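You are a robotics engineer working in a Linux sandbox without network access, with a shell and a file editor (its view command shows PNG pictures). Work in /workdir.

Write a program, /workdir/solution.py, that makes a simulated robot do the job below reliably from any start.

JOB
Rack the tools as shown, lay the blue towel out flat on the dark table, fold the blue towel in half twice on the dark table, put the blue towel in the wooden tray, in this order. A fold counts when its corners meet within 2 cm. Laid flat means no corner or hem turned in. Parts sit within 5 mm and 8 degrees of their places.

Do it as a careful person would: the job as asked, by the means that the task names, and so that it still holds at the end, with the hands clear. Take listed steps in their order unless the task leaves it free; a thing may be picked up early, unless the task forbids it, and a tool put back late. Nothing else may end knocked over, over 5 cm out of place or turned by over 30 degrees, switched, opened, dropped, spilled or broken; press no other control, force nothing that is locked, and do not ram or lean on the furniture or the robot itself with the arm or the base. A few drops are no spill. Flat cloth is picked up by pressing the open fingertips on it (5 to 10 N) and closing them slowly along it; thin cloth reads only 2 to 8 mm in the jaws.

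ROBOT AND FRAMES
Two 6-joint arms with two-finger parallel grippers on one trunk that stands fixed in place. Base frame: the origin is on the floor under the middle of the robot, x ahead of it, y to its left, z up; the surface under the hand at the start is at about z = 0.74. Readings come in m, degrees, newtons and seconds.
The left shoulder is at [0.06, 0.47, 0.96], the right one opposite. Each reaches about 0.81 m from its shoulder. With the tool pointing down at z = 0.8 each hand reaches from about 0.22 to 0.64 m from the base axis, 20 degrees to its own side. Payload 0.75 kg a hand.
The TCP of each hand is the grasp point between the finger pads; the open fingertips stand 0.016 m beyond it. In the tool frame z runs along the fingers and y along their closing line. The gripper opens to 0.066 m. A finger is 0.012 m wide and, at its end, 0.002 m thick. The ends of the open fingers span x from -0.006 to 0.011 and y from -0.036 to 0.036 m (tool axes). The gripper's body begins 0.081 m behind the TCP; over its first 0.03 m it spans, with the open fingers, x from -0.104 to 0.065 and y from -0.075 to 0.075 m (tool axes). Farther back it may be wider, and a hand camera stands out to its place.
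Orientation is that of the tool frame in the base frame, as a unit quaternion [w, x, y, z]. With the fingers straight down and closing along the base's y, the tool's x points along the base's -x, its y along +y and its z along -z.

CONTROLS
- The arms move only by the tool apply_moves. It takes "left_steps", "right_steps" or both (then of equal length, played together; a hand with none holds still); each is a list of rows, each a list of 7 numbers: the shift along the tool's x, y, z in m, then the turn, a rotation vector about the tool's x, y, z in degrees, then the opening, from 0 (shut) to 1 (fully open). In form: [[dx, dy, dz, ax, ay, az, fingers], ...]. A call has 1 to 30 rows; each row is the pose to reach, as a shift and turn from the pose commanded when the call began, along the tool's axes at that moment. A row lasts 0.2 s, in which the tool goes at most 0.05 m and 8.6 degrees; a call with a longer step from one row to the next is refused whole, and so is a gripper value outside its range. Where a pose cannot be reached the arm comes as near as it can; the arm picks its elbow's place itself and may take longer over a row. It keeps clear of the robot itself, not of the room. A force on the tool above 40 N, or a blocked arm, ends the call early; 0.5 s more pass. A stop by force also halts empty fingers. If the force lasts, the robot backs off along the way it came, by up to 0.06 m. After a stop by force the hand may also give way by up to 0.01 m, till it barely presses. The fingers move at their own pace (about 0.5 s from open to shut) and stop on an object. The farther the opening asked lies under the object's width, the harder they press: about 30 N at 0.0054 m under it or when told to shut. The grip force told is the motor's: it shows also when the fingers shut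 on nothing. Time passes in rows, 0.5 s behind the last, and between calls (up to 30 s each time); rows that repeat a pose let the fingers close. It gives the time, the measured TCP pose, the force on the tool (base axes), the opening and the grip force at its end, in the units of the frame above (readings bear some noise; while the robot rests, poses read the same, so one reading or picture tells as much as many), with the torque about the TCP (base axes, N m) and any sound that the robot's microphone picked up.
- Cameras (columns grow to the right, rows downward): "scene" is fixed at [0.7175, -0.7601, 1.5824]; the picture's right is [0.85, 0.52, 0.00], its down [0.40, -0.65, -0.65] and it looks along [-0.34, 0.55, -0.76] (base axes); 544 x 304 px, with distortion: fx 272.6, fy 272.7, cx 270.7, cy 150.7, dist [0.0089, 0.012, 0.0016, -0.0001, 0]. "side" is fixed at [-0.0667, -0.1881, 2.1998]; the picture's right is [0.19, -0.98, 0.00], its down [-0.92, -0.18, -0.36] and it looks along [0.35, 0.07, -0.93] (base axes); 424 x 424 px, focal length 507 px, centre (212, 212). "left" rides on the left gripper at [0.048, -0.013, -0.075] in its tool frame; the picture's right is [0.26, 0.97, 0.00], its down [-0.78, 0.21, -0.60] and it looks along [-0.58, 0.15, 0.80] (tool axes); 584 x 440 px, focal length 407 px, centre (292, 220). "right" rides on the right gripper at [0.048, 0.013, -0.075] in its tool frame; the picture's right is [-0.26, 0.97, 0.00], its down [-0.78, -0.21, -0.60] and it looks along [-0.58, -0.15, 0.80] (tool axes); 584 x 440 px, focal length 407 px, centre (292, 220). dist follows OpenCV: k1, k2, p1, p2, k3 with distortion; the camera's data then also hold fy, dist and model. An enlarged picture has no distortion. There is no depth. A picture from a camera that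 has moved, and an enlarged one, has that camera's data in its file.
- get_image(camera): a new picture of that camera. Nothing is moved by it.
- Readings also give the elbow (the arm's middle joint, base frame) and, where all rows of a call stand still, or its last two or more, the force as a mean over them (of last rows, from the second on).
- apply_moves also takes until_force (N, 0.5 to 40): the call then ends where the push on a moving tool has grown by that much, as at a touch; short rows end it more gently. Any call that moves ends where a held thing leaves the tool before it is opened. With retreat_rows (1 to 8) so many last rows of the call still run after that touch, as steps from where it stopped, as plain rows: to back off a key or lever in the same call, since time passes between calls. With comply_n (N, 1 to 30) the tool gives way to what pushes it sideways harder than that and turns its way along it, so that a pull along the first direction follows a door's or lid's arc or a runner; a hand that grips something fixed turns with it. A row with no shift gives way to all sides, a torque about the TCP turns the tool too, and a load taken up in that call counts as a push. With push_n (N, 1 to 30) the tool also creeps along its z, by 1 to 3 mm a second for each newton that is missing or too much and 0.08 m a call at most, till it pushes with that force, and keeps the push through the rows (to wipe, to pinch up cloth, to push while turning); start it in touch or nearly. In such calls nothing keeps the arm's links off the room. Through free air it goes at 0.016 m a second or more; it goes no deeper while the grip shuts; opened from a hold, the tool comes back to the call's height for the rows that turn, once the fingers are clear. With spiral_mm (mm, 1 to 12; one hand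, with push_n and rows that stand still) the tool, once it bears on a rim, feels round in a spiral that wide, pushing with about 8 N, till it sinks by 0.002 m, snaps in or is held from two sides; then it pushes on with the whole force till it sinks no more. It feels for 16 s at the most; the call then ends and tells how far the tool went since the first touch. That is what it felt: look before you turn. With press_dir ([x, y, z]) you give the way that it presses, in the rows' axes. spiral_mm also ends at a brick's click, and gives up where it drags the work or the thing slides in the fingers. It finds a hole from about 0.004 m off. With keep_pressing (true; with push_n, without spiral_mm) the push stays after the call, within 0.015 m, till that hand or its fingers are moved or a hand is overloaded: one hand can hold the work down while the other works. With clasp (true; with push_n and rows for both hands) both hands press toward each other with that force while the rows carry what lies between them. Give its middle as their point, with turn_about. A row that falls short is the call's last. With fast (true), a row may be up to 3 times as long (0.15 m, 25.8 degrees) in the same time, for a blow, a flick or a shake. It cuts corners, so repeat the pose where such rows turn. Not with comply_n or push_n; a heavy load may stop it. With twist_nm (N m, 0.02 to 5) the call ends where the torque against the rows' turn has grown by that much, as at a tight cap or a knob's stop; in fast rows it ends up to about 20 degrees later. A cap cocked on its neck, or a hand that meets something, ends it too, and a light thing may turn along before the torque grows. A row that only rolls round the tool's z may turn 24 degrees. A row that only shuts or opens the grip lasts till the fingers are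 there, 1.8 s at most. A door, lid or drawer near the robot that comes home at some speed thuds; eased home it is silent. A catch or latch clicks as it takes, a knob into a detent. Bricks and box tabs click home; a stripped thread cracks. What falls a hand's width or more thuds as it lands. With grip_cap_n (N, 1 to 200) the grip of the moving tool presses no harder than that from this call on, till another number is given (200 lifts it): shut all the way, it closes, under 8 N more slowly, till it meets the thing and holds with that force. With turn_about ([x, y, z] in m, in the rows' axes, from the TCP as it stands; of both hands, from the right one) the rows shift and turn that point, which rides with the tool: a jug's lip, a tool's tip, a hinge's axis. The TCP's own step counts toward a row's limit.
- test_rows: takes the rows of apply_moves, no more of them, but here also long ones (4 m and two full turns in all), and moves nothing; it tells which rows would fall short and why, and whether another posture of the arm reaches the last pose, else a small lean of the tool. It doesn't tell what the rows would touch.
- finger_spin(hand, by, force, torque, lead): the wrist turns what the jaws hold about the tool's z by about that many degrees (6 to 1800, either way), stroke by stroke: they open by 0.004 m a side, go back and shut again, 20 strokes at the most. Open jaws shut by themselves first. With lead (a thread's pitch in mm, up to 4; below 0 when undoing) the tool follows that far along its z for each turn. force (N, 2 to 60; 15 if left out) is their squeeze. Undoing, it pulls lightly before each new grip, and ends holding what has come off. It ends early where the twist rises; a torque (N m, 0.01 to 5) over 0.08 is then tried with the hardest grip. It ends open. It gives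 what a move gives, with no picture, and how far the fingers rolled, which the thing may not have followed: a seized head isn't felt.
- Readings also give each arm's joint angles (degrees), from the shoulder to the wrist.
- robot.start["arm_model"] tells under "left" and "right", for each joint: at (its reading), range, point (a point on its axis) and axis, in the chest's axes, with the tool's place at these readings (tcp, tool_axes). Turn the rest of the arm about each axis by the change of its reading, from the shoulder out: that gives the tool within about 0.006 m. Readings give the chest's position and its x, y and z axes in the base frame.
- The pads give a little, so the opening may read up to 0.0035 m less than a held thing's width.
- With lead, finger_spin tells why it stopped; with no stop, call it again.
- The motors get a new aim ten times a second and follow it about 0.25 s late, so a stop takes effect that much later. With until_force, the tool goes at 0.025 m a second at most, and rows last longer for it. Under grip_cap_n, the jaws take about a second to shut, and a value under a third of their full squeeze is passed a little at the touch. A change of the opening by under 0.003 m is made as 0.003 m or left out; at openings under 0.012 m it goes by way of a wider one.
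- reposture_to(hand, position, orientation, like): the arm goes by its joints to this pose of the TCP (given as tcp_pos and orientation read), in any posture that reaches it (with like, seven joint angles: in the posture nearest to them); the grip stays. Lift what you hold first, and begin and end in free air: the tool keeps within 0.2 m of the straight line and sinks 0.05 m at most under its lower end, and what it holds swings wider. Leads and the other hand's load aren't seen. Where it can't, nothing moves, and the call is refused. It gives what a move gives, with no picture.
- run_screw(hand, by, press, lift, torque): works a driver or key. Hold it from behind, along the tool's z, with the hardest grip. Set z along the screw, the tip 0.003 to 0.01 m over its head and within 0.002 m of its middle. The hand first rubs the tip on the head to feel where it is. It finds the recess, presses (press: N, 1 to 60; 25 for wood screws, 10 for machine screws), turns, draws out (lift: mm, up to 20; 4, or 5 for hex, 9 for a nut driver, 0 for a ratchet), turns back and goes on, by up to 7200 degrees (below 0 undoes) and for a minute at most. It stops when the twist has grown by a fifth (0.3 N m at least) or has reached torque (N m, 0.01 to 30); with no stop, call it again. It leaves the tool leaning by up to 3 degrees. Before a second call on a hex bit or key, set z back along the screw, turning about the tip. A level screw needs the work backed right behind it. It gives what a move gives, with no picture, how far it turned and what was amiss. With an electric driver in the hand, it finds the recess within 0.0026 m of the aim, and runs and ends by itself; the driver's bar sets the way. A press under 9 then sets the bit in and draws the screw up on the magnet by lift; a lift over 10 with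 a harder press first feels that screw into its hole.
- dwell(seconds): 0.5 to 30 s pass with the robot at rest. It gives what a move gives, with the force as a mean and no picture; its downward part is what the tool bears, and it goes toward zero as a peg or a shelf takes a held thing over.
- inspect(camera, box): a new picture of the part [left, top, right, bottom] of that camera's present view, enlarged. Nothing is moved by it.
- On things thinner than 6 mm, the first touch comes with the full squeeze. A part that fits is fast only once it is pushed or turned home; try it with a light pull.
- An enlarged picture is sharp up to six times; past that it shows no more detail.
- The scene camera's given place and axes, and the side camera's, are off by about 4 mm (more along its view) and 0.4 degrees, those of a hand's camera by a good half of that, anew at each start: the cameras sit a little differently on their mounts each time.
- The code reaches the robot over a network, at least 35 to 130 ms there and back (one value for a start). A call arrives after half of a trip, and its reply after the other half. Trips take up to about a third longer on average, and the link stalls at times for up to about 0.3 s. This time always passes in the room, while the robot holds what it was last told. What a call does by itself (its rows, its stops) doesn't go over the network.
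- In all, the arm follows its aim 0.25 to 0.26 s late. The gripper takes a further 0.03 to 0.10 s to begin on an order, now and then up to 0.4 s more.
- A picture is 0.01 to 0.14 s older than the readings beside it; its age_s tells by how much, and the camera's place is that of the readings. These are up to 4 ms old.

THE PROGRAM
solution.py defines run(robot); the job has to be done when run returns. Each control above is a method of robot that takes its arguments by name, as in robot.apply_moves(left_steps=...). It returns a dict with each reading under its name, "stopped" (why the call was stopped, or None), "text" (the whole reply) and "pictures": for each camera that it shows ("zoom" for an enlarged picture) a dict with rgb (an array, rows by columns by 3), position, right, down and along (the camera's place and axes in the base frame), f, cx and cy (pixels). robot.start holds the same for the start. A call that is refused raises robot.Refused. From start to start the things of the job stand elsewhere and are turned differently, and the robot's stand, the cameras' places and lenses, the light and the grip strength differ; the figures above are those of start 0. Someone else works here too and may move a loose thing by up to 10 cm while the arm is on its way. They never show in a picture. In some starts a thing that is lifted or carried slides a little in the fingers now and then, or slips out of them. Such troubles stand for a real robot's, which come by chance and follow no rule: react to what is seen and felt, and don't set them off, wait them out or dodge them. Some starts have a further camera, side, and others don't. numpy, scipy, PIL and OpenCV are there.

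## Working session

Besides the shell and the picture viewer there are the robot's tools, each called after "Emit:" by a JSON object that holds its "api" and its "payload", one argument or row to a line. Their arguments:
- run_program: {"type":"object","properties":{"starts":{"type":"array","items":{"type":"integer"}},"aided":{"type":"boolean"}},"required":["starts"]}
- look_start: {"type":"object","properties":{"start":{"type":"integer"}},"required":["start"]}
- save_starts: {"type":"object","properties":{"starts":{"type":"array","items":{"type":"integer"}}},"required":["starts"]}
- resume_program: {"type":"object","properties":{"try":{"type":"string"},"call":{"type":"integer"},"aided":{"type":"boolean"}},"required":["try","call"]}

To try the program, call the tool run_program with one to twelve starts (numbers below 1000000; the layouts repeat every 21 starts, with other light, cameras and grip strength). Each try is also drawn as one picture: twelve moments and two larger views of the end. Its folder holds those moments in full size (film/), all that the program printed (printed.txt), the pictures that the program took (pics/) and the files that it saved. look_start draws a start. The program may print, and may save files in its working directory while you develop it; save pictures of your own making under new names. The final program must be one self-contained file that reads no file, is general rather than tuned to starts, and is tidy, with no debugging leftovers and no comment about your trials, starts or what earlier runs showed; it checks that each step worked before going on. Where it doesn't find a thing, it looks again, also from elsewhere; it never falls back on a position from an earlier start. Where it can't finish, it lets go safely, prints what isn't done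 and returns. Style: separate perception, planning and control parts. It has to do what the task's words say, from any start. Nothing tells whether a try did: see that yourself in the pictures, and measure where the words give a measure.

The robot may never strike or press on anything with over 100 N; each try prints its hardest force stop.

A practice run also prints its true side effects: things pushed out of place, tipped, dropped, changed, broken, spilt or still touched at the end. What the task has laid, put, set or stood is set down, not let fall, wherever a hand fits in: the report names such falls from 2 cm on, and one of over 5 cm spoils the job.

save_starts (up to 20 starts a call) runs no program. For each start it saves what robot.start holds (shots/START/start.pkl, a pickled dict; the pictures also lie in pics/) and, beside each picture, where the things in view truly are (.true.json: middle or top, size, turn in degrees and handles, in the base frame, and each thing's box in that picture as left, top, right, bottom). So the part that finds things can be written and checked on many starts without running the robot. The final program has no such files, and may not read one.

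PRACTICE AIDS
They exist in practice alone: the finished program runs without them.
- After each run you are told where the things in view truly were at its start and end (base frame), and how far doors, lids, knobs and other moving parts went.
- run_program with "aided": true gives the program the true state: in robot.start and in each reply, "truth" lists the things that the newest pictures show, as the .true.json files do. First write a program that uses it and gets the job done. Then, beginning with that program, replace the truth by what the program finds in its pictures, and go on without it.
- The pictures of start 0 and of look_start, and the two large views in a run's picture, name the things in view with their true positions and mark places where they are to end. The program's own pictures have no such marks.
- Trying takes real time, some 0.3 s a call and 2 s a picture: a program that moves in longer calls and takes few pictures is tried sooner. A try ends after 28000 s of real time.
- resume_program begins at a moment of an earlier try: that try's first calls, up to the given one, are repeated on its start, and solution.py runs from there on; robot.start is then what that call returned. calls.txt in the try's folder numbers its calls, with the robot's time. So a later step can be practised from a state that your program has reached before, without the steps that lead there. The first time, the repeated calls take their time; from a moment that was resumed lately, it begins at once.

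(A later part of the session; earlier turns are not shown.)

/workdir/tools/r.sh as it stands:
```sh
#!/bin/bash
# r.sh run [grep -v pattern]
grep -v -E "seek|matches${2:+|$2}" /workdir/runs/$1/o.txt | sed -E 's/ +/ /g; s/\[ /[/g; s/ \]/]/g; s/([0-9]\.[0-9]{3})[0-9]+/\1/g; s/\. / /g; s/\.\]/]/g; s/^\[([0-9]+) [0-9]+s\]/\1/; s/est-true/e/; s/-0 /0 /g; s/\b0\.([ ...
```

Emit:
{"api": "run_program", "payload": {
  "starts": [42,43,68,49,50,52,77,58,59,61,4,48],
  "aided": true
}}

```text
start 42: the program ran to its end; ended at 478 s after 469 calls; force stops 8, the hardest at 48 N; side effects: none; picture: runs/041_start42/film.png
truly, at the start (base frame, m): tool stand middle [0.554, 0.269, 0.766], turned 87.0 degrees; small shaker middle [0.391, 0.386, 0.789], turned 84.0 degrees; copper jigger middle [0.427, 0.275, 0.776], turned -155.0 degrees; walnut muddler middle [0.436, 0.089, 0.816], turned 58.0 degrees; short bar spoon middle [0.296, 0.269, 0.757], turned -87.0 degrees; strainer top middle [0.337, 0.116, 0.764], turned -5.0 degrees; shaker cap middle [0.588, 0.047, 0.751], turned -72.0 degrees; blue towel middle [0.646, -0.452, 0.76], its own corners [[0.686, -0.499, 0.745], [0.738, -0.41, 0.745], [0.731, -0.408, 0.767], [0.584, -0.558, 0.741]], 22% lying open; dark table top [0.63, -0.1, 0.74], turned -90.0 degrees; wooden tray top [0.37, -0.467, 0.746], turned -88.0 degrees; wooden tray middle [0.37, -0.467, 0.755], turned -88.0 degrees; spoon rest middle [0.296, 0.274, 0.748], turned -87.0 degrees
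truly, at the end (base frame, m): tool stand middle [0.554, 0.27, 0.766], turned 87.0 degrees; small shaker middle [0.537, 0.209, 0.797], turned 73.0 degrees; copper jigger middle [0.544, 0.282, 0.784], turned 171.0 degrees; walnut muddler middle [0.546, 0.343, 0.824], turned 77.0 degrees; short bar spoon middle [0.591, 0.273, 0.785], turned 86.0 degrees; strainer top middle [0.537, 0.209, 0.862], turned 21.0 degrees; shaker cap middle [0.537, 0.209, 0.884], turned -67.0 degrees; blue towel middle [0.646, -0.452, 0.76], its own corners [[0.686, -0.499, 0.745], [0.738, -0.41, 0.745], [0.731, -0.408, 0.767], [0.584, -0.558, 0.741]], 22% lying open; dark table top [0.63, -0.1, 0.74], turned -90.0 degrees; wooden tray top [0.37, -0.467, 0.746], turned -88.0 degrees; leaflet middle [0.742, 0.242, 0.873], turned -87.0 degrees; spoon rest middle [0.296, 0.273, 0.748], turned -87.0 degrees; wooden tray middle [0.37, -0.467, 0.755], turned -88.0 degrees
wall 923 cpu 38

start 43: the program ran to its end; ended at 269 s after 245 calls; force stops 0; side effects: none; picture: runs/041_start43/film.png
truly, at the start (base frame, m): tool stand middle [0.597, 0.238, 0.766], turned -95.0 degrees; small shaker middle [0.542, 0.439, 0.789], turned 4.0 degrees; copper jigger middle [0.417, 0.097, 0.776], turned 162.0 degrees; walnut muddler middle [0.329, 0.444, 0.816], turned 22.0 degrees; short bar spoon middle [0.408, 0.368, 0.757], turned -69.0 degrees; strainer top middle [0.471, 0.565, 0.764], turned 148.0 degrees; shaker cap middle [0.344, 0.166, 0.751], turned -66.0 degrees; blue towel middle [0.663, -0.336, 0.762], its own corners [[0.661, -0.399, 0.741], [0.769, -0.374, 0.741], [0.738, -0.318, 0.799], [0.545, -0.372, 0.741]], 21% lying open; dark table top [0.63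, 0.0, 0.74], turned -90.0 degrees; wooden tray top [0.383, -0.363, 0.746], turned -92.0 degrees; wooden tray middle [0.383, -0.363, 0.755], turned -92.0 degrees; spoon rest middle [0.406, 0.372, 0.748], turned -69.0 degrees
truly, at the end (base frame, m): tool stand middle [0.597, 0.238, 0.766], turned -95.0 degrees; small shaker middle [0.616, 0.298, 0.797], turned -8.0 degrees; copper jigger middle [0.609, 0.224, 0.784], turned -122.0 degrees; walnut muddler middle [0.601, 0.165, 0.824], turned 2.0 degrees; short bar spoon middle [0.561, 0.239, 0.785], turned -95.0 degrees; strainer top middle [0.616, 0.298, 0.862], turned 106.0 degrees; shaker cap middle [0.616, 0.298, 0.884], turned -41.0 degrees; blue towel middle [0.663, -0.336, 0.762], its own corners [[0.661, -0.399, 0.741], [0.769, -0.374, 0.741], [0.738, -0.318, 0.799], [0.545, -0.372, 0.741]], 21% lying open; dark table top [0.63, 0.0, 0.74], turned -90.0 degrees; wooden tray top [0.383, -0.363, 0.746], turned -92.0 degrees; spoon rest middle [0.406, 0.372, 0.748], turned -69.0 degrees; leaflet middle [0.824, 0.369, 0.873], turned -101.0 degrees; wooden tray middle [0.383, -0.363, 0.755], turned -92.0 degrees
wall 523 cpu 33

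start 68: the program ran to its end; ended at 286 s after 277 calls; force stops 0; side effects: none; picture: runs/041_start68/film.png
truly, at the start (base frame, m): tool stand middle [0.597, 0.318, 0.766], turned -91.0 degrees; small shaker middle [0.485, 0.576, 0.789], turned 4.0 degrees; copper jigger middle [0.478, 0.213, 0.776], turned 84.0 degrees; walnut muddler middle [0.361, 0.4, 0.816], turned -65.0 degrees; short bar spoon middle [0.304, 0.413, 0.757], turned -87.0 degrees; strainer top middle [0.469, 0.411, 0.764], turned 60.0 degrees; shaker cap middle [0.407, 0.491, 0.751], turned 174.0 degrees; blue towel middle [0.644, -0.284, 0.76], its own corners [[0.679, -0.314, 0.741], [0.74, -0.245, 0.741], [0.662, -0.233, 0.786], [0.547, -0.405, 0.742]], 23% lying open; dark table top [0.63, 0.0, 0.74], turned -90.0 degrees; wooden tray top [0.386, -0.382, 0.746], turned -87.0 degrees; wooden tray middle [0.386, -0.382, 0.755], turned -87.0 degrees
truly, at the end (base frame, m): tool stand middle [0.597, 0.318, 0.766], turned -91.0 degrees; small shaker middle [0.611, 0.378, 0.797], turned -21.0 degrees; copper jigger middle [0.61, 0.305, 0.784], turned 162.0 degrees; walnut muddler middle [0.608, 0.246, 0.824], turned -74.0 degrees; short bar spoon middle [0.562, 0.32, 0.785], turned -91.0 degrees; strainer top middle [0.611, 0.378, 0.862], turned 70.0 degrees; shaker cap middle [0.611, 0.378, 0.884], turned -157.0 degrees; blue towel middle [0.644, -0.284, 0.76], its own corners [[0.679, -0.314, 0.741], [0.74, -0.245, 0.741], [0.662, -0.233, 0.786], [0.547, -0.405, 0.742]], 23% lying open; dark table top [0.63, 0.0, 0.74], turned -90.0 degrees; wooden tray top [0.386, -0.382, 0.746], turned -87.0 degrees; leaflet middle [0.831, 0.361, 0.873], turned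 -87.0 degrees; spoon rest middle [0.304, 0.418, 0.748], turned -87.0 degrees; wooden tray middle [0.386, -0.382, 0.755], turned -87.0 degrees
wall 544 cpu 35

start 49: the program ran to its end; ended at 173 s after 112 calls; force stops 0; side effects: none; picture: runs/041_start49/film.png
truly, at the start (base frame, m): tool stand middle [0.589, 0.232, 0.766], turned 106.0 degrees; small shaker middle [0.436, 0.151, 0.789], turned -167.0 degrees; copper jigger middle [0.566, 0.514, 0.776], turned 152.0 degrees; walnut muddler middle [0.513, 0.417, 0.816], turned 57.0 degrees; short bar spoon middle [0.293, 0.318, 0.757], turned -91.0 degrees; strainer top middle [0.452, 0.247, 0.764], turned -67.0 degrees; shaker cap middle [0.357, 0.331, 0.751], turned 112.0 degrees; blue towel middle [0.653, -0.302, 0.76], its own corners [[0.707, -0.349, 0.742], [0.746, -0.25, 0.752], [0.662, -0.241, 0.781], [0.595, -0.405, 0.741]], 19% lying open; dark table top [0.63, 0.0, 0.74], turned -90.0 degrees; wooden tray top [0.38, -0.399, 0.746], turned -94.0 degrees; wooden tray middle [0.38, -0.399, 0.755], turned -94.0 degrees
truly, at the end (base frame, m): tool stand middle [0.589, 0.232, 0.766], turned 106.0 degrees; small shaker middle [0.596, 0.169, 0.797], turned -158.0 degrees; copper jigger middle [0.566, 0.514, 0.776], turned 152.0 degrees; walnut muddler middle [0.513, 0.417, 0.816], turned 57.0 degrees; short bar spoon middle [0.292, 0.321, 0.757], turned -105.0 degrees; strainer top middle [0.315, 0.251, 0.767], turned -82.0 degrees; shaker cap middle [0.357, 0.331, 0.751], turned 112.0 degrees; blue towel middle [0.653, -0.302, 0.76], its own corners [[0.707, -0.349, 0.742], [0.746, -0.25, 0.752], [0.662, -0.241, 0.781], [0.595, -0.405, 0.741]], 19% lying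 open; dark table top [0.63, 0.0, 0.74], turned -90.0 degrees; wooden tray top [0.38, -0.399, 0.746], turned -94.0 degrees; wooden tray middle [0.38, -0.399, 0.755], turned -94.0 degrees; spoon rest middle [0.292, 0.324, 0.748], turned -91.0 degrees; leaflet middle [0.857, 0.196, 0.873], turned -96.0 degrees
wall 397 cpu 53

start 50: the program ran to its end; ended at 300 s after 276 calls; force stops 0; side effects: none; picture: runs/041_start50/film.png
truly, at the start (base frame, m): tool stand middle [0.573, 0.449, 0.766], turned -131.0 degrees; small shaker middle [0.384, 0.412, 0.789], turned 2.0 degrees; copper jigger middle [0.453, 0.283, 0.776], turned -82.0 degrees; walnut muddler middle [0.438, 0.063, 0.816], turned -98.0 degrees; short bar spoon middle [0.29, 0.284, 0.757], turned -87.0 degrees; strainer top middle [0.522, 0.154, 0.764], turned -88.0 degrees; shaker cap middle [0.647, 0.135, 0.751], turned 115.0 degrees; blue towel middle [0.624, -0.3, 0.757], its own corners [[0.633, -0.351, 0.741], [0.745, -0.325, 0.748], [0.682, -0.331, 0.785], [0.526, -0.334, 0.741]], 25% lying open; dark table top [0.63, 0.0, 0.74], turned -90.0 degrees; wooden tray top [0.385, -0.335, 0.746], turned -87.0 degrees; wooden tray middle [0.385, -0.335, 0.755], turned -87.0 degrees; spoon rest middle [0.29, 0.289, 0.748], turned -87.0 degrees
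truly, at the end (base frame, m): tool stand middle [0.573, 0.449, 0.766], turned -131.0 degrees; small shaker middle [0.624, 0.49, 0.797], turned 16.0 degrees; copper jigger middle [0.574, 0.433, 0.784], turned -41.0 degrees; walnut muddler middle [0.533, 0.387, 0.824], turned -65.0 degrees; short bar spoon middle [0.543, 0.47, 0.785], turned -131.0 degrees; strainer top middle [0.624, 0.49, 0.862], turned -45.0 degrees; shaker cap middle [0.624, 0.49, 0.884], turned 148.0 degrees; blue towel middle [0.624, -0.3, 0.757], its own corners [[0.633, -0.351, 0.741], [0.745, -0.325, 0.748], [0.682, -0.331, 0.785], [0.526, -0.334, 0.741]], 25% lying open; dark table top [0.63, 0.0, 0.74], turned -90.0 degrees; wooden tray top [0.385, -0.335, 0.746], turned -87.0 degrees; leaflet middle [0.83, 0.352, 0.873], turned -81.0 degrees; spoon rest middle [0.29, 0.289, 0.748], turned -87.0 degrees; wooden tray middle [0.385, -0.335, 0.755], turned -87.0 degrees
wall 565 cpu 33

start 52: the program ran to its end; ended at 521 s after 506 calls; force stops 0; side effects: none; picture: runs/041_start52/film.png
truly, at the start (base frame, m): tool stand middle [0.623, 0.328, 0.766], turned -84.0 degrees; small shaker middle [0.381, 0.454, 0.789], turned -131.0 degrees; copper jigger middle [0.357, 0.267, 0.776], turned -167.0 degrees; walnut muddler middle [0.514, 0.402, 0.816], turned 175.0 degrees; short bar spoon middle [0.286, 0.393, 0.757], turned -85.0 degrees; strainer top middle [0.451, 0.272, 0.764], turned 170.0 degrees; shaker cap middle [0.464, 0.034, 0.751], turned 94.0 degrees; blue towel middle [0.646, -0.351, 0.759], its own corners [[0.679, -0.382, 0.741], [0.741, -0.304, 0.754], [0.738, -0.364, 0.768], [0.593, -0.451, 0.741]], 22% lying open; dark table top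 [0.63, 0.0, 0.74], turned -90.0 degrees; wooden tray top [0.384, -0.348, 0.746], turned -92.0 degrees; wooden tray middle [0.384, -0.348, 0.755], turned -92.0 degrees; spoon rest middle [0.285, 0.397, 0.748], turned -85.0 degrees
truly, at the end (base frame, m): tool stand middle [0.624, 0.328, 0.766], turned -84.0 degrees; small shaker middle [0.63, 0.389, 0.797], turned -141.0 degrees; copper jigger middle [0.637, 0.317, 0.784], turned -123.0 degrees; walnut muddler middle [0.643, 0.257, 0.824], turned 159.0 degrees; short bar spoon middle [0.588, 0.325, 0.785], turned -84.0 degrees; strainer top middle [0.63, 0.389, 0.862], turned -173.0 degrees; shaker cap middle [0.63, 0.389, 0.884], turned 129.0 degrees; blue towel middle [0.646, -0.351, 0.759], its own corners [[0.679, -0.382, 0.741], [0.741, -0.304, 0.754], [0.738, -0.364, 0.768], [0.593, -0.451, 0.741]], 22% lying open; dark table top [0.63, 0.0, 0.74], turned -90.0 degrees; wooden tray top [0.384, -0.348, 0.746], turned -92.0 degrees; leaflet middle [0.829, 0.253, 0.873], turned -87.0 degrees; spoon rest middle [0.285, 0.397, 0.748], turned -85.0 degrees; wooden tray middle [0.384, -0.348, 0.755], turned -92.0 degrees
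wall 960 cpu 40

start 77: the program ran to its end; ended at 284 s after 256 calls; force stops 0; side effects: none; picture: runs/041_start77/film.png
truly, at the start (base frame, m): tool stand middle [0.61, 0.401, 0.766], turned 94.0 degrees; small shaker middle [0.394, 0.551, 0.789], turned 128.0 degrees; copper jigger middle [0.361, 0.415, 0.776], turned -30.0 degrees; walnut muddler middle [0.629, 0.554, 0.816], turned -174.0 degrees; short bar spoon middle [0.285, 0.377, 0.757], turned -90.0 degrees; strainer top middle [0.457, 0.412, 0.764], turned -64.0 degrees; shaker cap middle [0.456, 0.268, 0.751], turned 134.0 degrees; blue towel middle [0.626, -0.236, 0.76], its own corners [[0.63, -0.317, 0.744], [0.729, -0.297, 0.741], [0.647, -0.232, 0.798], [0.505, -0.258, 0.741]], 23% lying open; dark table top [0.63, 0.1, 0.74], turned -90.0 degrees; wooden tray top [0.372, -0.237, 0.746], turned -88.0 degrees; wooden tray middle [0.372, -0.237, 0.755], turned -88.0 degrees; spoon rest middle [0.285, 0.382, 0.748], turned -90.0 degrees
truly, at the end (base frame, m): tool stand middle [0.61, 0.401, 0.766], turned 94.0 degrees; small shaker middle [0.604, 0.338, 0.797], turned 93.0 degrees; copper jigger middle [0.596, 0.412, 0.784], turned -79.0 degrees; walnut muddler middle [0.593, 0.472, 0.824], turned -178.0 degrees; short bar spoon middle [0.648, 0.402, 0.785], turned 94.0 degrees; strainer top middle [0.604, 0.338, 0.862], turned -67.0 degrees; shaker cap middle [0.604, 0.338, 0.884], turned 153.0 degrees; blue towel middle [0.626, -0.236, 0.76], its own corners [[0.63, -0.317, 0.744], [0.729, -0.297, 0.741], [0.647, -0.232, 0.798], [0.505, -0.258, 0.741]], 23% lying open; dark table top [0.63, 0.1, 0.74], turned -90.0 degrees; wooden tray top [0.372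, -0.237, 0.746], turned -88.0 degrees; leaflet middle [0.851, 0.315, 0.873], turned -100.0 degrees; spoon rest middle [0.285, 0.382, 0.748], turned -90.0 degrees; wooden tray middle [0.372, -0.237, 0.755], turned -88.0 degrees
wall 521 cpu 35

start 58: the program ran to its end; ended at 279 s after 252 calls; force stops 0; side effects: none; picture: runs/041_start58/film.png
truly, at the start (base frame, m): tool stand middle [0.603, 0.256, 0.766], turned -97.0 degrees; small shaker middle [0.441, 0.311, 0.789], turned 2.0 degrees; copper jigger middle [0.453, 0.445, 0.776], turned 149.0 degrees; walnut muddler middle [0.588, 0.022, 0.816], turned -55.0 degrees; short bar spoon middle [0.32, 0.199, 0.757], turned -76.0 degrees; strainer top middle [0.481, 0.171, 0.764], turned -107.0 degrees; shaker cap middle [0.36, 0.387, 0.751], turned -163.0 degrees; blue towel middle [0.648, -0.366, 0.763], its own corners [[0.65, -0.424, 0.741], [0.744, -0.362, 0.743], [0.718, -0.329, 0.776], [0.558, -0.443, 0.741]], 20% lying open; dark table top [0.63, -0.1, 0.74], turned -90.0 degrees; wooden tray top [0.374, -0.454, 0.746], turned -92.0 degrees; spoon rest middle [0.319, 0.203, 0.748], turned -76.0 degrees; wooden tray middle [0.374, -0.454, 0.755], turned -92.0 degrees
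truly, at the end (base frame, m): tool stand middle [0.603, 0.256, 0.766], turned -97.0 degrees; small shaker middle [0.625, 0.316, 0.797], turned 8.0 degrees; copper jigger middle [0.615, 0.242, 0.784], turned -141.0 degrees; walnut muddler middle [0.607, 0.184, 0.824], turned -17.0 degrees; short bar spoon middle [0.569, 0.26, 0.785], turned -97.0 degrees; strainer top middle [0.625, 0.316, 0.862], turned -86.0 degrees; shaker cap middle [0.625, 0.316, 0.884], turned -113.0 degrees; blue towel middle [0.648, -0.366, 0.763], its own corners [[0.65, -0.424, 0.741], [0.744, -0.362, 0.743], [0.718, -0.329, 0.776], [0.558, -0.443, 0.741]], 20% lying open; dark table top [0.63, -0.1, 0.74], turned -90.0 degrees; wooden tray top [0.374, -0.454, 0.746], turned -92.0 degrees; spoon rest middle [0.319, 0.203, 0.748], turned -76.0 degrees; wooden tray middle [0.374, -0.454, 0.755], turned -92.0 degrees; leaflet middle [0.87, 0.191, 0.873], turned -91.0 degrees
wall 552 cpu 33

start 59: the program ran to its end; ended at 310 s after 271 calls; force stops 0; side effects: none; picture: runs/041_start59/film.png
truly, at the start (base frame, m): tool stand middle [0.593, 0.332, 0.766], turned 95.0 degrees; small shaker middle [0.597, 0.512, 0.789], turned -29.0 degrees; copper jigger middle [0.38, 0.53, 0.776], turned -165.0 degrees; walnut muddler middle [0.308, 0.135, 0.816], turned 7.0 degrees; short bar spoon middle [0.346, 0.369, 0.757], turned -75.0 degrees; strainer top middle [0.529, 0.142, 0.764], turned -177.0 degrees; shaker cap middle [0.473, 0.231, 0.751], turned -94.0 degrees; blue towel middle [0.644, -0.324, 0.761], its own corners [[0.695, -0.378, 0.741], [0.727, -0.272, 0.753], [0.711, -0.292, 0.77], [0.575, -0.428, 0.741]], 22% lying open; dark table top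 [0.63, 0.0, 0.74], turned -90.0 degrees; wooden tray top [0.38, -0.357, 0.746], turned -95.0 degrees; wooden tray middle [0.38, -0.357, 0.755], turned -95.0 degrees; spoon rest middle [0.345, 0.374, 0.748], turned -75.0 degrees
truly, at the end (base frame, m): tool stand middle [0.594, 0.332, 0.766], turned 95.0 degrees; small shaker middle [0.589, 0.27, 0.797], turned -56.0 degrees; copper jigger middle [0.579, 0.343, 0.784], turned 133.0 degrees; walnut muddler middle [0.574, 0.403, 0.824], turned 50.0 degrees; short bar spoon middle [0.628, 0.338, 0.785], turned 96.0 degrees; strainer top middle [0.589, 0.27, 0.862], turned -160.0 degrees; shaker cap middle [0.589, 0.27, 0.884], turned -82.0 degrees; blue towel middle [0.644, -0.324, 0.761], its own corners [[0.695, -0.378, 0.741], [0.727, -0.272, 0.753], [0.711, -0.292, 0.77], [0.575, -0.428, 0.741]], 22% lying open; dark table top [0.63, 0.0, 0.74], turned -90.0 degrees; wooden tray top [0.38, -0.357, 0.746], turned -95.0 degrees; leaflet middle [0.786, 0.252, 0.873], turned -84.0 degrees; spoon rest middle [0.345, 0.374, 0.748], turned -75.0 degrees; wooden tray middle [0.38, -0.357, 0.755], turned -95.0 degrees
wall 555 cpu 34

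start 61: the program ran to its end; ended at 282 s after 247 calls; force stops 0; side effects: none; picture: runs/041_start61/film.png
truly, at the start (base frame, m): tool stand middle [0.612, 0.297, 0.766], turned -82.0 degrees; small shaker middle [0.418, 0.058, 0.789], turned -166.0 degrees; copper jigger middle [0.413, 0.189, 0.776], turned 89.0 degrees; walnut muddler middle [0.453, 0.375, 0.816], turned -12.0 degrees; short bar spoon middle [0.336, 0.242, 0.757], turned -100.0 degrees; strainer top middle [0.421, 0.462, 0.764], turned 21.0 degrees; shaker cap middle [0.608, 0.061, 0.751], turned 149.0 degrees; blue towel middle [0.627, -0.467, 0.76], its own corners [[0.645, -0.535, 0.756], [0.731, -0.494, 0.749], [0.706, -0.414, 0.741], [0.531, -0.522, 0.741]], 21% lying open; dark table top [0.63, -0.1, 0.74], turned -90.0 degrees; wooden tray top [0.384, -0.491, 0.746], turned -88.0 degrees; spoon rest middle [0.337, 0.247, 0.748], turned -100.0 degrees; wooden tray middle [0.384, -0.491, 0.755], turned -88.0 degrees
truly, at the end (base frame, m): tool stand middle [0.612, 0.297, 0.766], turned -82.0 degrees; small shaker middle [0.617, 0.359, 0.797], turned -131.0 degrees; copper jigger middle [0.627, 0.288, 0.784], turned -165.0 degrees; walnut muddler middle [0.635, 0.227, 0.824], turned -15.0 degrees; short bar spoon middle [0.575, 0.298, 0.785], turned -82.0 degrees; strainer top middle [0.617, 0.359, 0.862], turned 6.0 degrees; shaker cap middle [0.617, 0.359, 0.884], turned 173.0 degrees; blue towel middle [0.627, -0.467, 0.76], its own corners [[0.645, -0.535, 0.756], [0.731, -0.494, 0.749], [0.706, -0.414, 0.741], [0.531, -0.522, 0.741]], 21% lying open; dark table top [0.63, -0.1, 0.74], turned -90.0 degrees; wooden tray top [0.384, -0.491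, 0.746], turned -88.0 degrees; wooden tray middle [0.384, -0.491, 0.755], turned -88.0 degrees; spoon rest middle [0.337, 0.247, 0.748], turned -100.0 degrees; leaflet middle [0.793, 0.232, 0.873], turned -90.0 degrees
wall 537 cpu 35

start 4: the program ran to its end; ended at 222 s after 211 calls; force stops 0; side effects: none; picture: runs/041_start4/film.png
truly, at the start (base frame, m): tool stand middle [0.583, 0.441, 0.766], turned 70.0 degrees; small shaker middle [0.453, 0.499, 0.789], turned -90.0 degrees; copper jigger middle [0.37, 0.49, 0.776], turned -103.0 degrees; walnut muddler middle [0.312, 0.558, 0.816], turned -27.0 degrees; short bar spoon middle [0.292, 0.31, 0.757], turned -90.0 degrees; strainer top middle [0.447, 0.381, 0.764], turned 92.0 degrees; shaker cap middle [0.551, 0.163, 0.751], turned 43.0 degrees; blue towel middle [0.629, -0.228, 0.762], its own corners [[0.642, -0.298, 0.748], [0.732, -0.254, 0.741], [0.711, -0.175, 0.741], [0.541, -0.28, 0.741]], 20% lying open; dark table top [0.63, 0.05, 0.74], turned -90.0 degrees; wooden tray top [0.367, -0.27, 0.746], turned -90.0 degrees; spoon rest middle [0.292, 0.315, 0.748], turned -90.0 degrees; wooden tray middle [0.367, -0.27, 0.755], turned -90.0 degrees
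truly, at the end (base frame, m): tool stand middle [0.583, 0.441, 0.766], turned 70.0 degrees; small shaker middle [0.552, 0.387, 0.797], turned -103.0 degrees; copper jigger middle [0.576, 0.455, 0.784], turned -177.0 degrees; walnut muddler middle [0.597, 0.512, 0.824], turned -39.0 degrees; short bar spoon middle [0.292, 0.31, 0.757], turned -90.0 degrees; strainer top middle [0.552, 0.387, 0.862], turned 95.0 degrees; shaker cap middle [0.552, 0.387, 0.884], turned 61.0 degrees; blue towel middle [0.629, -0.228, 0.762], its own corners [[0.642, -0.298, 0.748], [0.732, -0.254, 0.741], [0.711, -0.175, 0.741], [0.541, -0.28, 0.741]], 20% lying open; dark table top [0.63, 0.05, 0.74], turned -90.0 degrees; wooden tray top [0.367, -0.27, 0.746], turned -90.0 degrees; leaflet middle [0.851, 0.39, 0.873], turned -84.0 degrees; wooden tray middle [0.367, -0.27, 0.755], turned -90.0 degrees; spoon rest middle [0.292, 0.315, 0.748], turned -90.0 degrees
wall 453 cpu 33

start 48: the program ran to its end; ended at 304 s after 266 calls; force stops 0; side effects: none; picture: runs/041_start48/film.png
truly, at the start (base frame, m): tool stand middle [0.548, 0.449, 0.766], turned -37.0 degrees; small shaker middle [0.34, 0.134, 0.789], turned 9.0 degrees; copper jigger middle [0.376, 0.296, 0.776], turned -117.0 degrees; walnut muddler middle [0.578, 0.233, 0.816], turned -9.0 degrees; short bar spoon middle [0.293, 0.348, 0.757], turned -83.0 degrees; strainer top middle [0.378, 0.486, 0.764], turned 89.0 degrees; shaker cap middle [0.497, 0.305, 0.751], turned 70.0 degrees; blue towel middle [0.646, -0.291, 0.761], its own corners [[0.653, -0.365, 0.742], [0.754, -0.325, 0.741], [0.73, -0.298, 0.756], [0.537, -0.333, 0.741]], 20% lying open; dark table top [0.63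, 0.0, 0.74], turned -90.0 degrees; wooden tray top [0.381, -0.311, 0.746], turned -94.0 degrees; wooden tray middle [0.381, -0.311, 0.755], turned -94.0 degrees; spoon rest middle [0.293, 0.353, 0.748], turned -83.0 degrees
truly, at the end (base frame, m): tool stand middle [0.548, 0.449, 0.766], turned -37.0 degrees; small shaker middle [0.504, 0.493, 0.797], turned 62.0 degrees; copper jigger middle [0.565, 0.451, 0.784], turned -124.0 degrees; walnut muddler middle [0.614, 0.415, 0.824], turned 7.0 degrees; short bar spoon middle [0.527, 0.419, 0.785], turned -37.0 degrees; strainer top middle [0.504, 0.493, 0.862], turned 89.0 degrees; shaker cap middle [0.504, 0.493, 0.884], turned 76.0 degrees; blue towel middle [0.646, -0.291, 0.761], its own corners [[0.653, -0.365, 0.742], [0.754, -0.325, 0.741], [0.73, -0.298, 0.756], [0.537, -0.333, 0.741]], 20% lying open; dark table top [0.63, 0.0, 0.74], turned -90.0 degrees; wooden tray top [0.381, -0.311, 0.746], turned -94.0 degrees; spoon rest middle [0.293, 0.353, 0.748], turned -83.0 degrees; leaflet middle [0.804, 0.252, 0.873], turned -88.0 degrees; wooden tray middle [0.381, -0.311, 0.755], turned -94.0 degrees
wall 555 cpu 34
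```

```bash
cd /workdir; wc -l src/*.py; for s in 49 4; do echo "=== $s"; W=170 tools/r.sh 041_start$s | tail -45; done
```

```text
   297 src/a_geometry.py
   224 src/b_views.py
   114 src/c_things.py
   185 src/d_thing_sight.py
   211 src/e_towel_sight.py
   174 src/g_planning.py
   125 src/h_towel_plan.py
    96 src/i_rack_plan.py
   272 src/m_control.py
    93 src/p_survey.py
   256 src/q_rack.py
   390 src/r_towel.py
  2437 total
=== 49
27 == RACK shaker left -37.5 1.2 tilt 24
29 sight shaker 1.08 [-1.128 -.131 0]
31 sight shaker 1.12 [.467 -.216 0]
32 miss [.8 -.5 1.4] [-.1 -.1 -0] F [1 -1 2] 
33 miss [.2 -.1 -.8] [-.1 -.1 -.1] F [0 0 3] 
34 miss [-.8 -.6 25.6] [-.1 .1 .1] F [0 0 2] push 0
35 miss [.4 .4 21.2] [-.2 0 .2] F [0 0 2] push 0
36 miss [.6 .2 15.9] [0 .1 .1] F [2 -1 2] push 0
37 miss [.3 -.1 10.5] [0 .2 -.1] F [-1 0 3] push 0
38 miss [.2 -.4 5.6] [.5 -.2 -.1] F [0 0 2] push 0
39 miss [-.1 -1.1 1.1] [-.2 -.4 -.1] F [0 -1 2] push 0
42 gripped .057 fit .89 [-.4 0 1.1] e [-1.4 -3.4 -0] tilt .0/0
44 held .89 .81 .85
46 held .89 .79 .82
46 stand .00 7 [0 0 0] e [-1.5 -5 .5] tilt .0/0
48 stand .00 8 [-1.4 -.4 0] e [-2.9 -5.4 .5] tilt .0/0
49 miss [-.1 -.8 .8] [-.2 .1 -.2] F [1 -2 1] 
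50 miss [.6 .7 .4] [0 -.2 .1] F [1 -1 0] 
51 miss [-.1 .3 -.9] [.2 .1 -.1] F [-7 3 -0] 
52 above [.1 .6] foot .776 tilt 0
53 miss [.1 -.2 21.9] [.2 .1 -.1] F [1 0 2] push 0
54 miss [-1.3 -1 16.1] [-.2 .3 -.3] F [1 -1 1] push 0
55 miss [.2 -.2 11] [.1 .2 .1] F [0 -1 1] push 0
56 miss [1.6 .8 6.5] [-.2 -.5 .6] F [1 0 2] push 0
57 miss [-.2 -.9 2.1] [-.2 0 -.3] F [0 -1 1] push 1
58 miss [-.5 -.4 -.7] [0 .1 -.3] F [-3 2 4] push 2
59 miss [1.7 -.9 -.9] [-.3 -.6 .2] F [-1 0 6] push 3
60 miss [1.5 -.7 -1.1] [-.1 -.5 .2] F [-1 1 7] push 4
61 miss [1.5 -.7 -1.1] [-.1 -.5 .3] F [3 -3 4] eased
62 in -1.1 False [-.5 -1.4] foot .748 tilt 0
65 check .89 [-.6 .3 0] e [-3.4 -5.6 0] tilt .0/0 SEAT [-.5 -1.4] foot .748 tilt 0
65 == RACK strainer left -60.0 1.6 tilt 24
67 sight strainer .81 [-.951 .069 0]
69 sight strainer .75 [-.016 -.293 0]
70 miss [-.5 0 1.3] [.2 .1 0] F [0 -1 2] 
71 miss [.9 -.2 1.8] [-.2 -.3 .3] F [0 0 2] 
72 miss [.2 1.5 15.1] [0 .2 -0] F [1 0 2] push 0
73 miss [0 .6 9.9] [-.1 .2 .1] F [1 0 2] push 0
74 miss [0 -.1 5.7] [.1 -.2 -0] F [0 0 2] push 1
75 miss [-.3 .1 .3] [.1 -.1 -0] F [1 0 2] push 0
78 gripped .029 fit .61 [-1.2 0 1.9] e [-1 -2.5 0] tilt .0/0
80 held .61 .56 .67
81 ! {'stopped': 'stopped in row 5 (left hand): the held thing left the tool; the commanded pose is now the measured one'}
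81 SLIP ~~~~~~~~~~~~~~~^^^^^^^^^^^^^^^^^^^^^^ .0 {'name': 'strainer top', 'centre': [.315, .251, .767], 'size': [.065, .065, .048], 'yaw': -82.0, 'tilt': 138, 'foot_top_z
110 FAIL strainer Trouble('the strainer is not found') [' File "solution.py", line 2045, in rack']
=== 4
157 above [-1.2 -.6] foot .775 tilt 1
158 miss [.3 1.4 23.3] [.2 0 -.1] F [1 0 2] push 1
159 miss [.2 0 18] [-.2 .2 .1] F [1 0 1] push 0
160 miss [-.3 -.9 13] [.2 -.3 -.2] F [0 0 1] push 0
161 miss [.8 -.3 8] [-.1 0 0] F [-3 0 1] push 0
162 miss [-.8 -.2 3.5] [-.2 .1 .3] F [1 -1 1] push 0
163 miss [.4 .3 -.2] [0 -.3 .1] F [2 1 7] push 1
164 miss [.4 .3 -.8] [0 -.3 -.1] F [-6 0 7] push 3
165 miss [.5 .3 -.9] [0 -.1 -.2] F [-5 1 8] push 4
166 miss [.6 .3 -.9] [0 -.1 -.2] F [-5 1 5] eased
167 in -.9 False [-1.2 -.6] foot .748 tilt 0
170 check .94 [0 -.2 0] e [3.3 -.5 .5] tilt .0/0 SEAT [-1.2 -.6] foot .748 tilt 0
170 == RACK muddler left 15.0 .3 tilt 6
172 sight muddler .81 [-.886 .226 0]
174 sight muddler .8 [.157 .068 0]
175 miss [-.3 -.2 .2] [-.2 0 .1] F [2 -1 3] 
176 miss [.3 0 -.6] [.1 .2 -.2] F [1 0 1] 
177 miss [-.4 .6 32.4] [-.1 0 .1] F [0 1 2] push 0
178 miss [.2 .2 26.9] [0 0 .1] F [1 1 3] push 0
179 miss [0 .2 22.1] [0 -.2 -0] F [0 1 2] push 0
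180 miss [.5 -.8 17.1] [0 -.1 -.1] F [-1 0 1] push 0
181 miss [-.1 -.9 12.2] [-.1 .1 -0] F [1 -1 2] push 0
182 miss [.5 .1 7.7] [0 0 .1] F [0 1 3] push 0
183 miss [-.3 -.4 2.1] [0 .1 .3] F [1 0 3] push 0
184 miss [1 .3 -.2] [0 -.1 -.4] F [1 -1 2] push 0
187 gripped .021 fit .72 [-.5 0 .8] e [1.4 -4 0] tilt .0/0
189 held .72 .55 .63
191 held .72 .78 .83
191 stand .91 23 [-.7 -.4 0] e [2.7 -2.2 .5] tilt .0/0
193 stand .91 22 [-.1 .2 0] e [2.6 -2 .5] tilt .0/0
194 miss [-.2 0 .8] [-.1 -.1 -.2] F [1 0 2] 
195 miss [.2 .4 .5] [.3 .2 .5] F [1 1 2] 
196 above [1 .8] foot .776 tilt 0
197 miss [.1 -1.2 23.1] [-.3 .3 -.4] F [2 0 2] push 0
198 miss [.4 -.1 18.7] [.1 -.1 0] F [0 0 2] push 1
199 miss [-.6 -.2 14.2] [.1 -.1 .1] F [1 0 2] push 1
200 miss [-.2 0 8.3] [.1 .4 -.2] F [-1 0 2] push 0
201 miss [.1 -.6 2.5] [0 -.1 .1] F [2 0 2] push 0
202 miss [.5 -1.3 .4] [-.5 -.5 .1] F [-5 0 3] push 2
203 miss [1.3 -1.2 .4] [-.4 -.4 .1] F [-7 -1 3] push 3
204 miss [1.4 -1.8 .4] [.1 -.2 -0] F [-5 -2 3] push 4
205 miss [1.3 -.8 .4] [.3 -.1 -.1] F [-1 -1 3] eased
206 in .4 False [-.5 -.9] foot .748 tilt 0
209 check .91 [-.1 -1.6 0] e [3 -1.9 0] tilt .0/0 SEAT [-.5 -.9] foot .748 tilt 0
209 FAIL spoon Trouble('the spoon cannot be brought to its place') [' File "solution.py", line 2028, in rack']
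```

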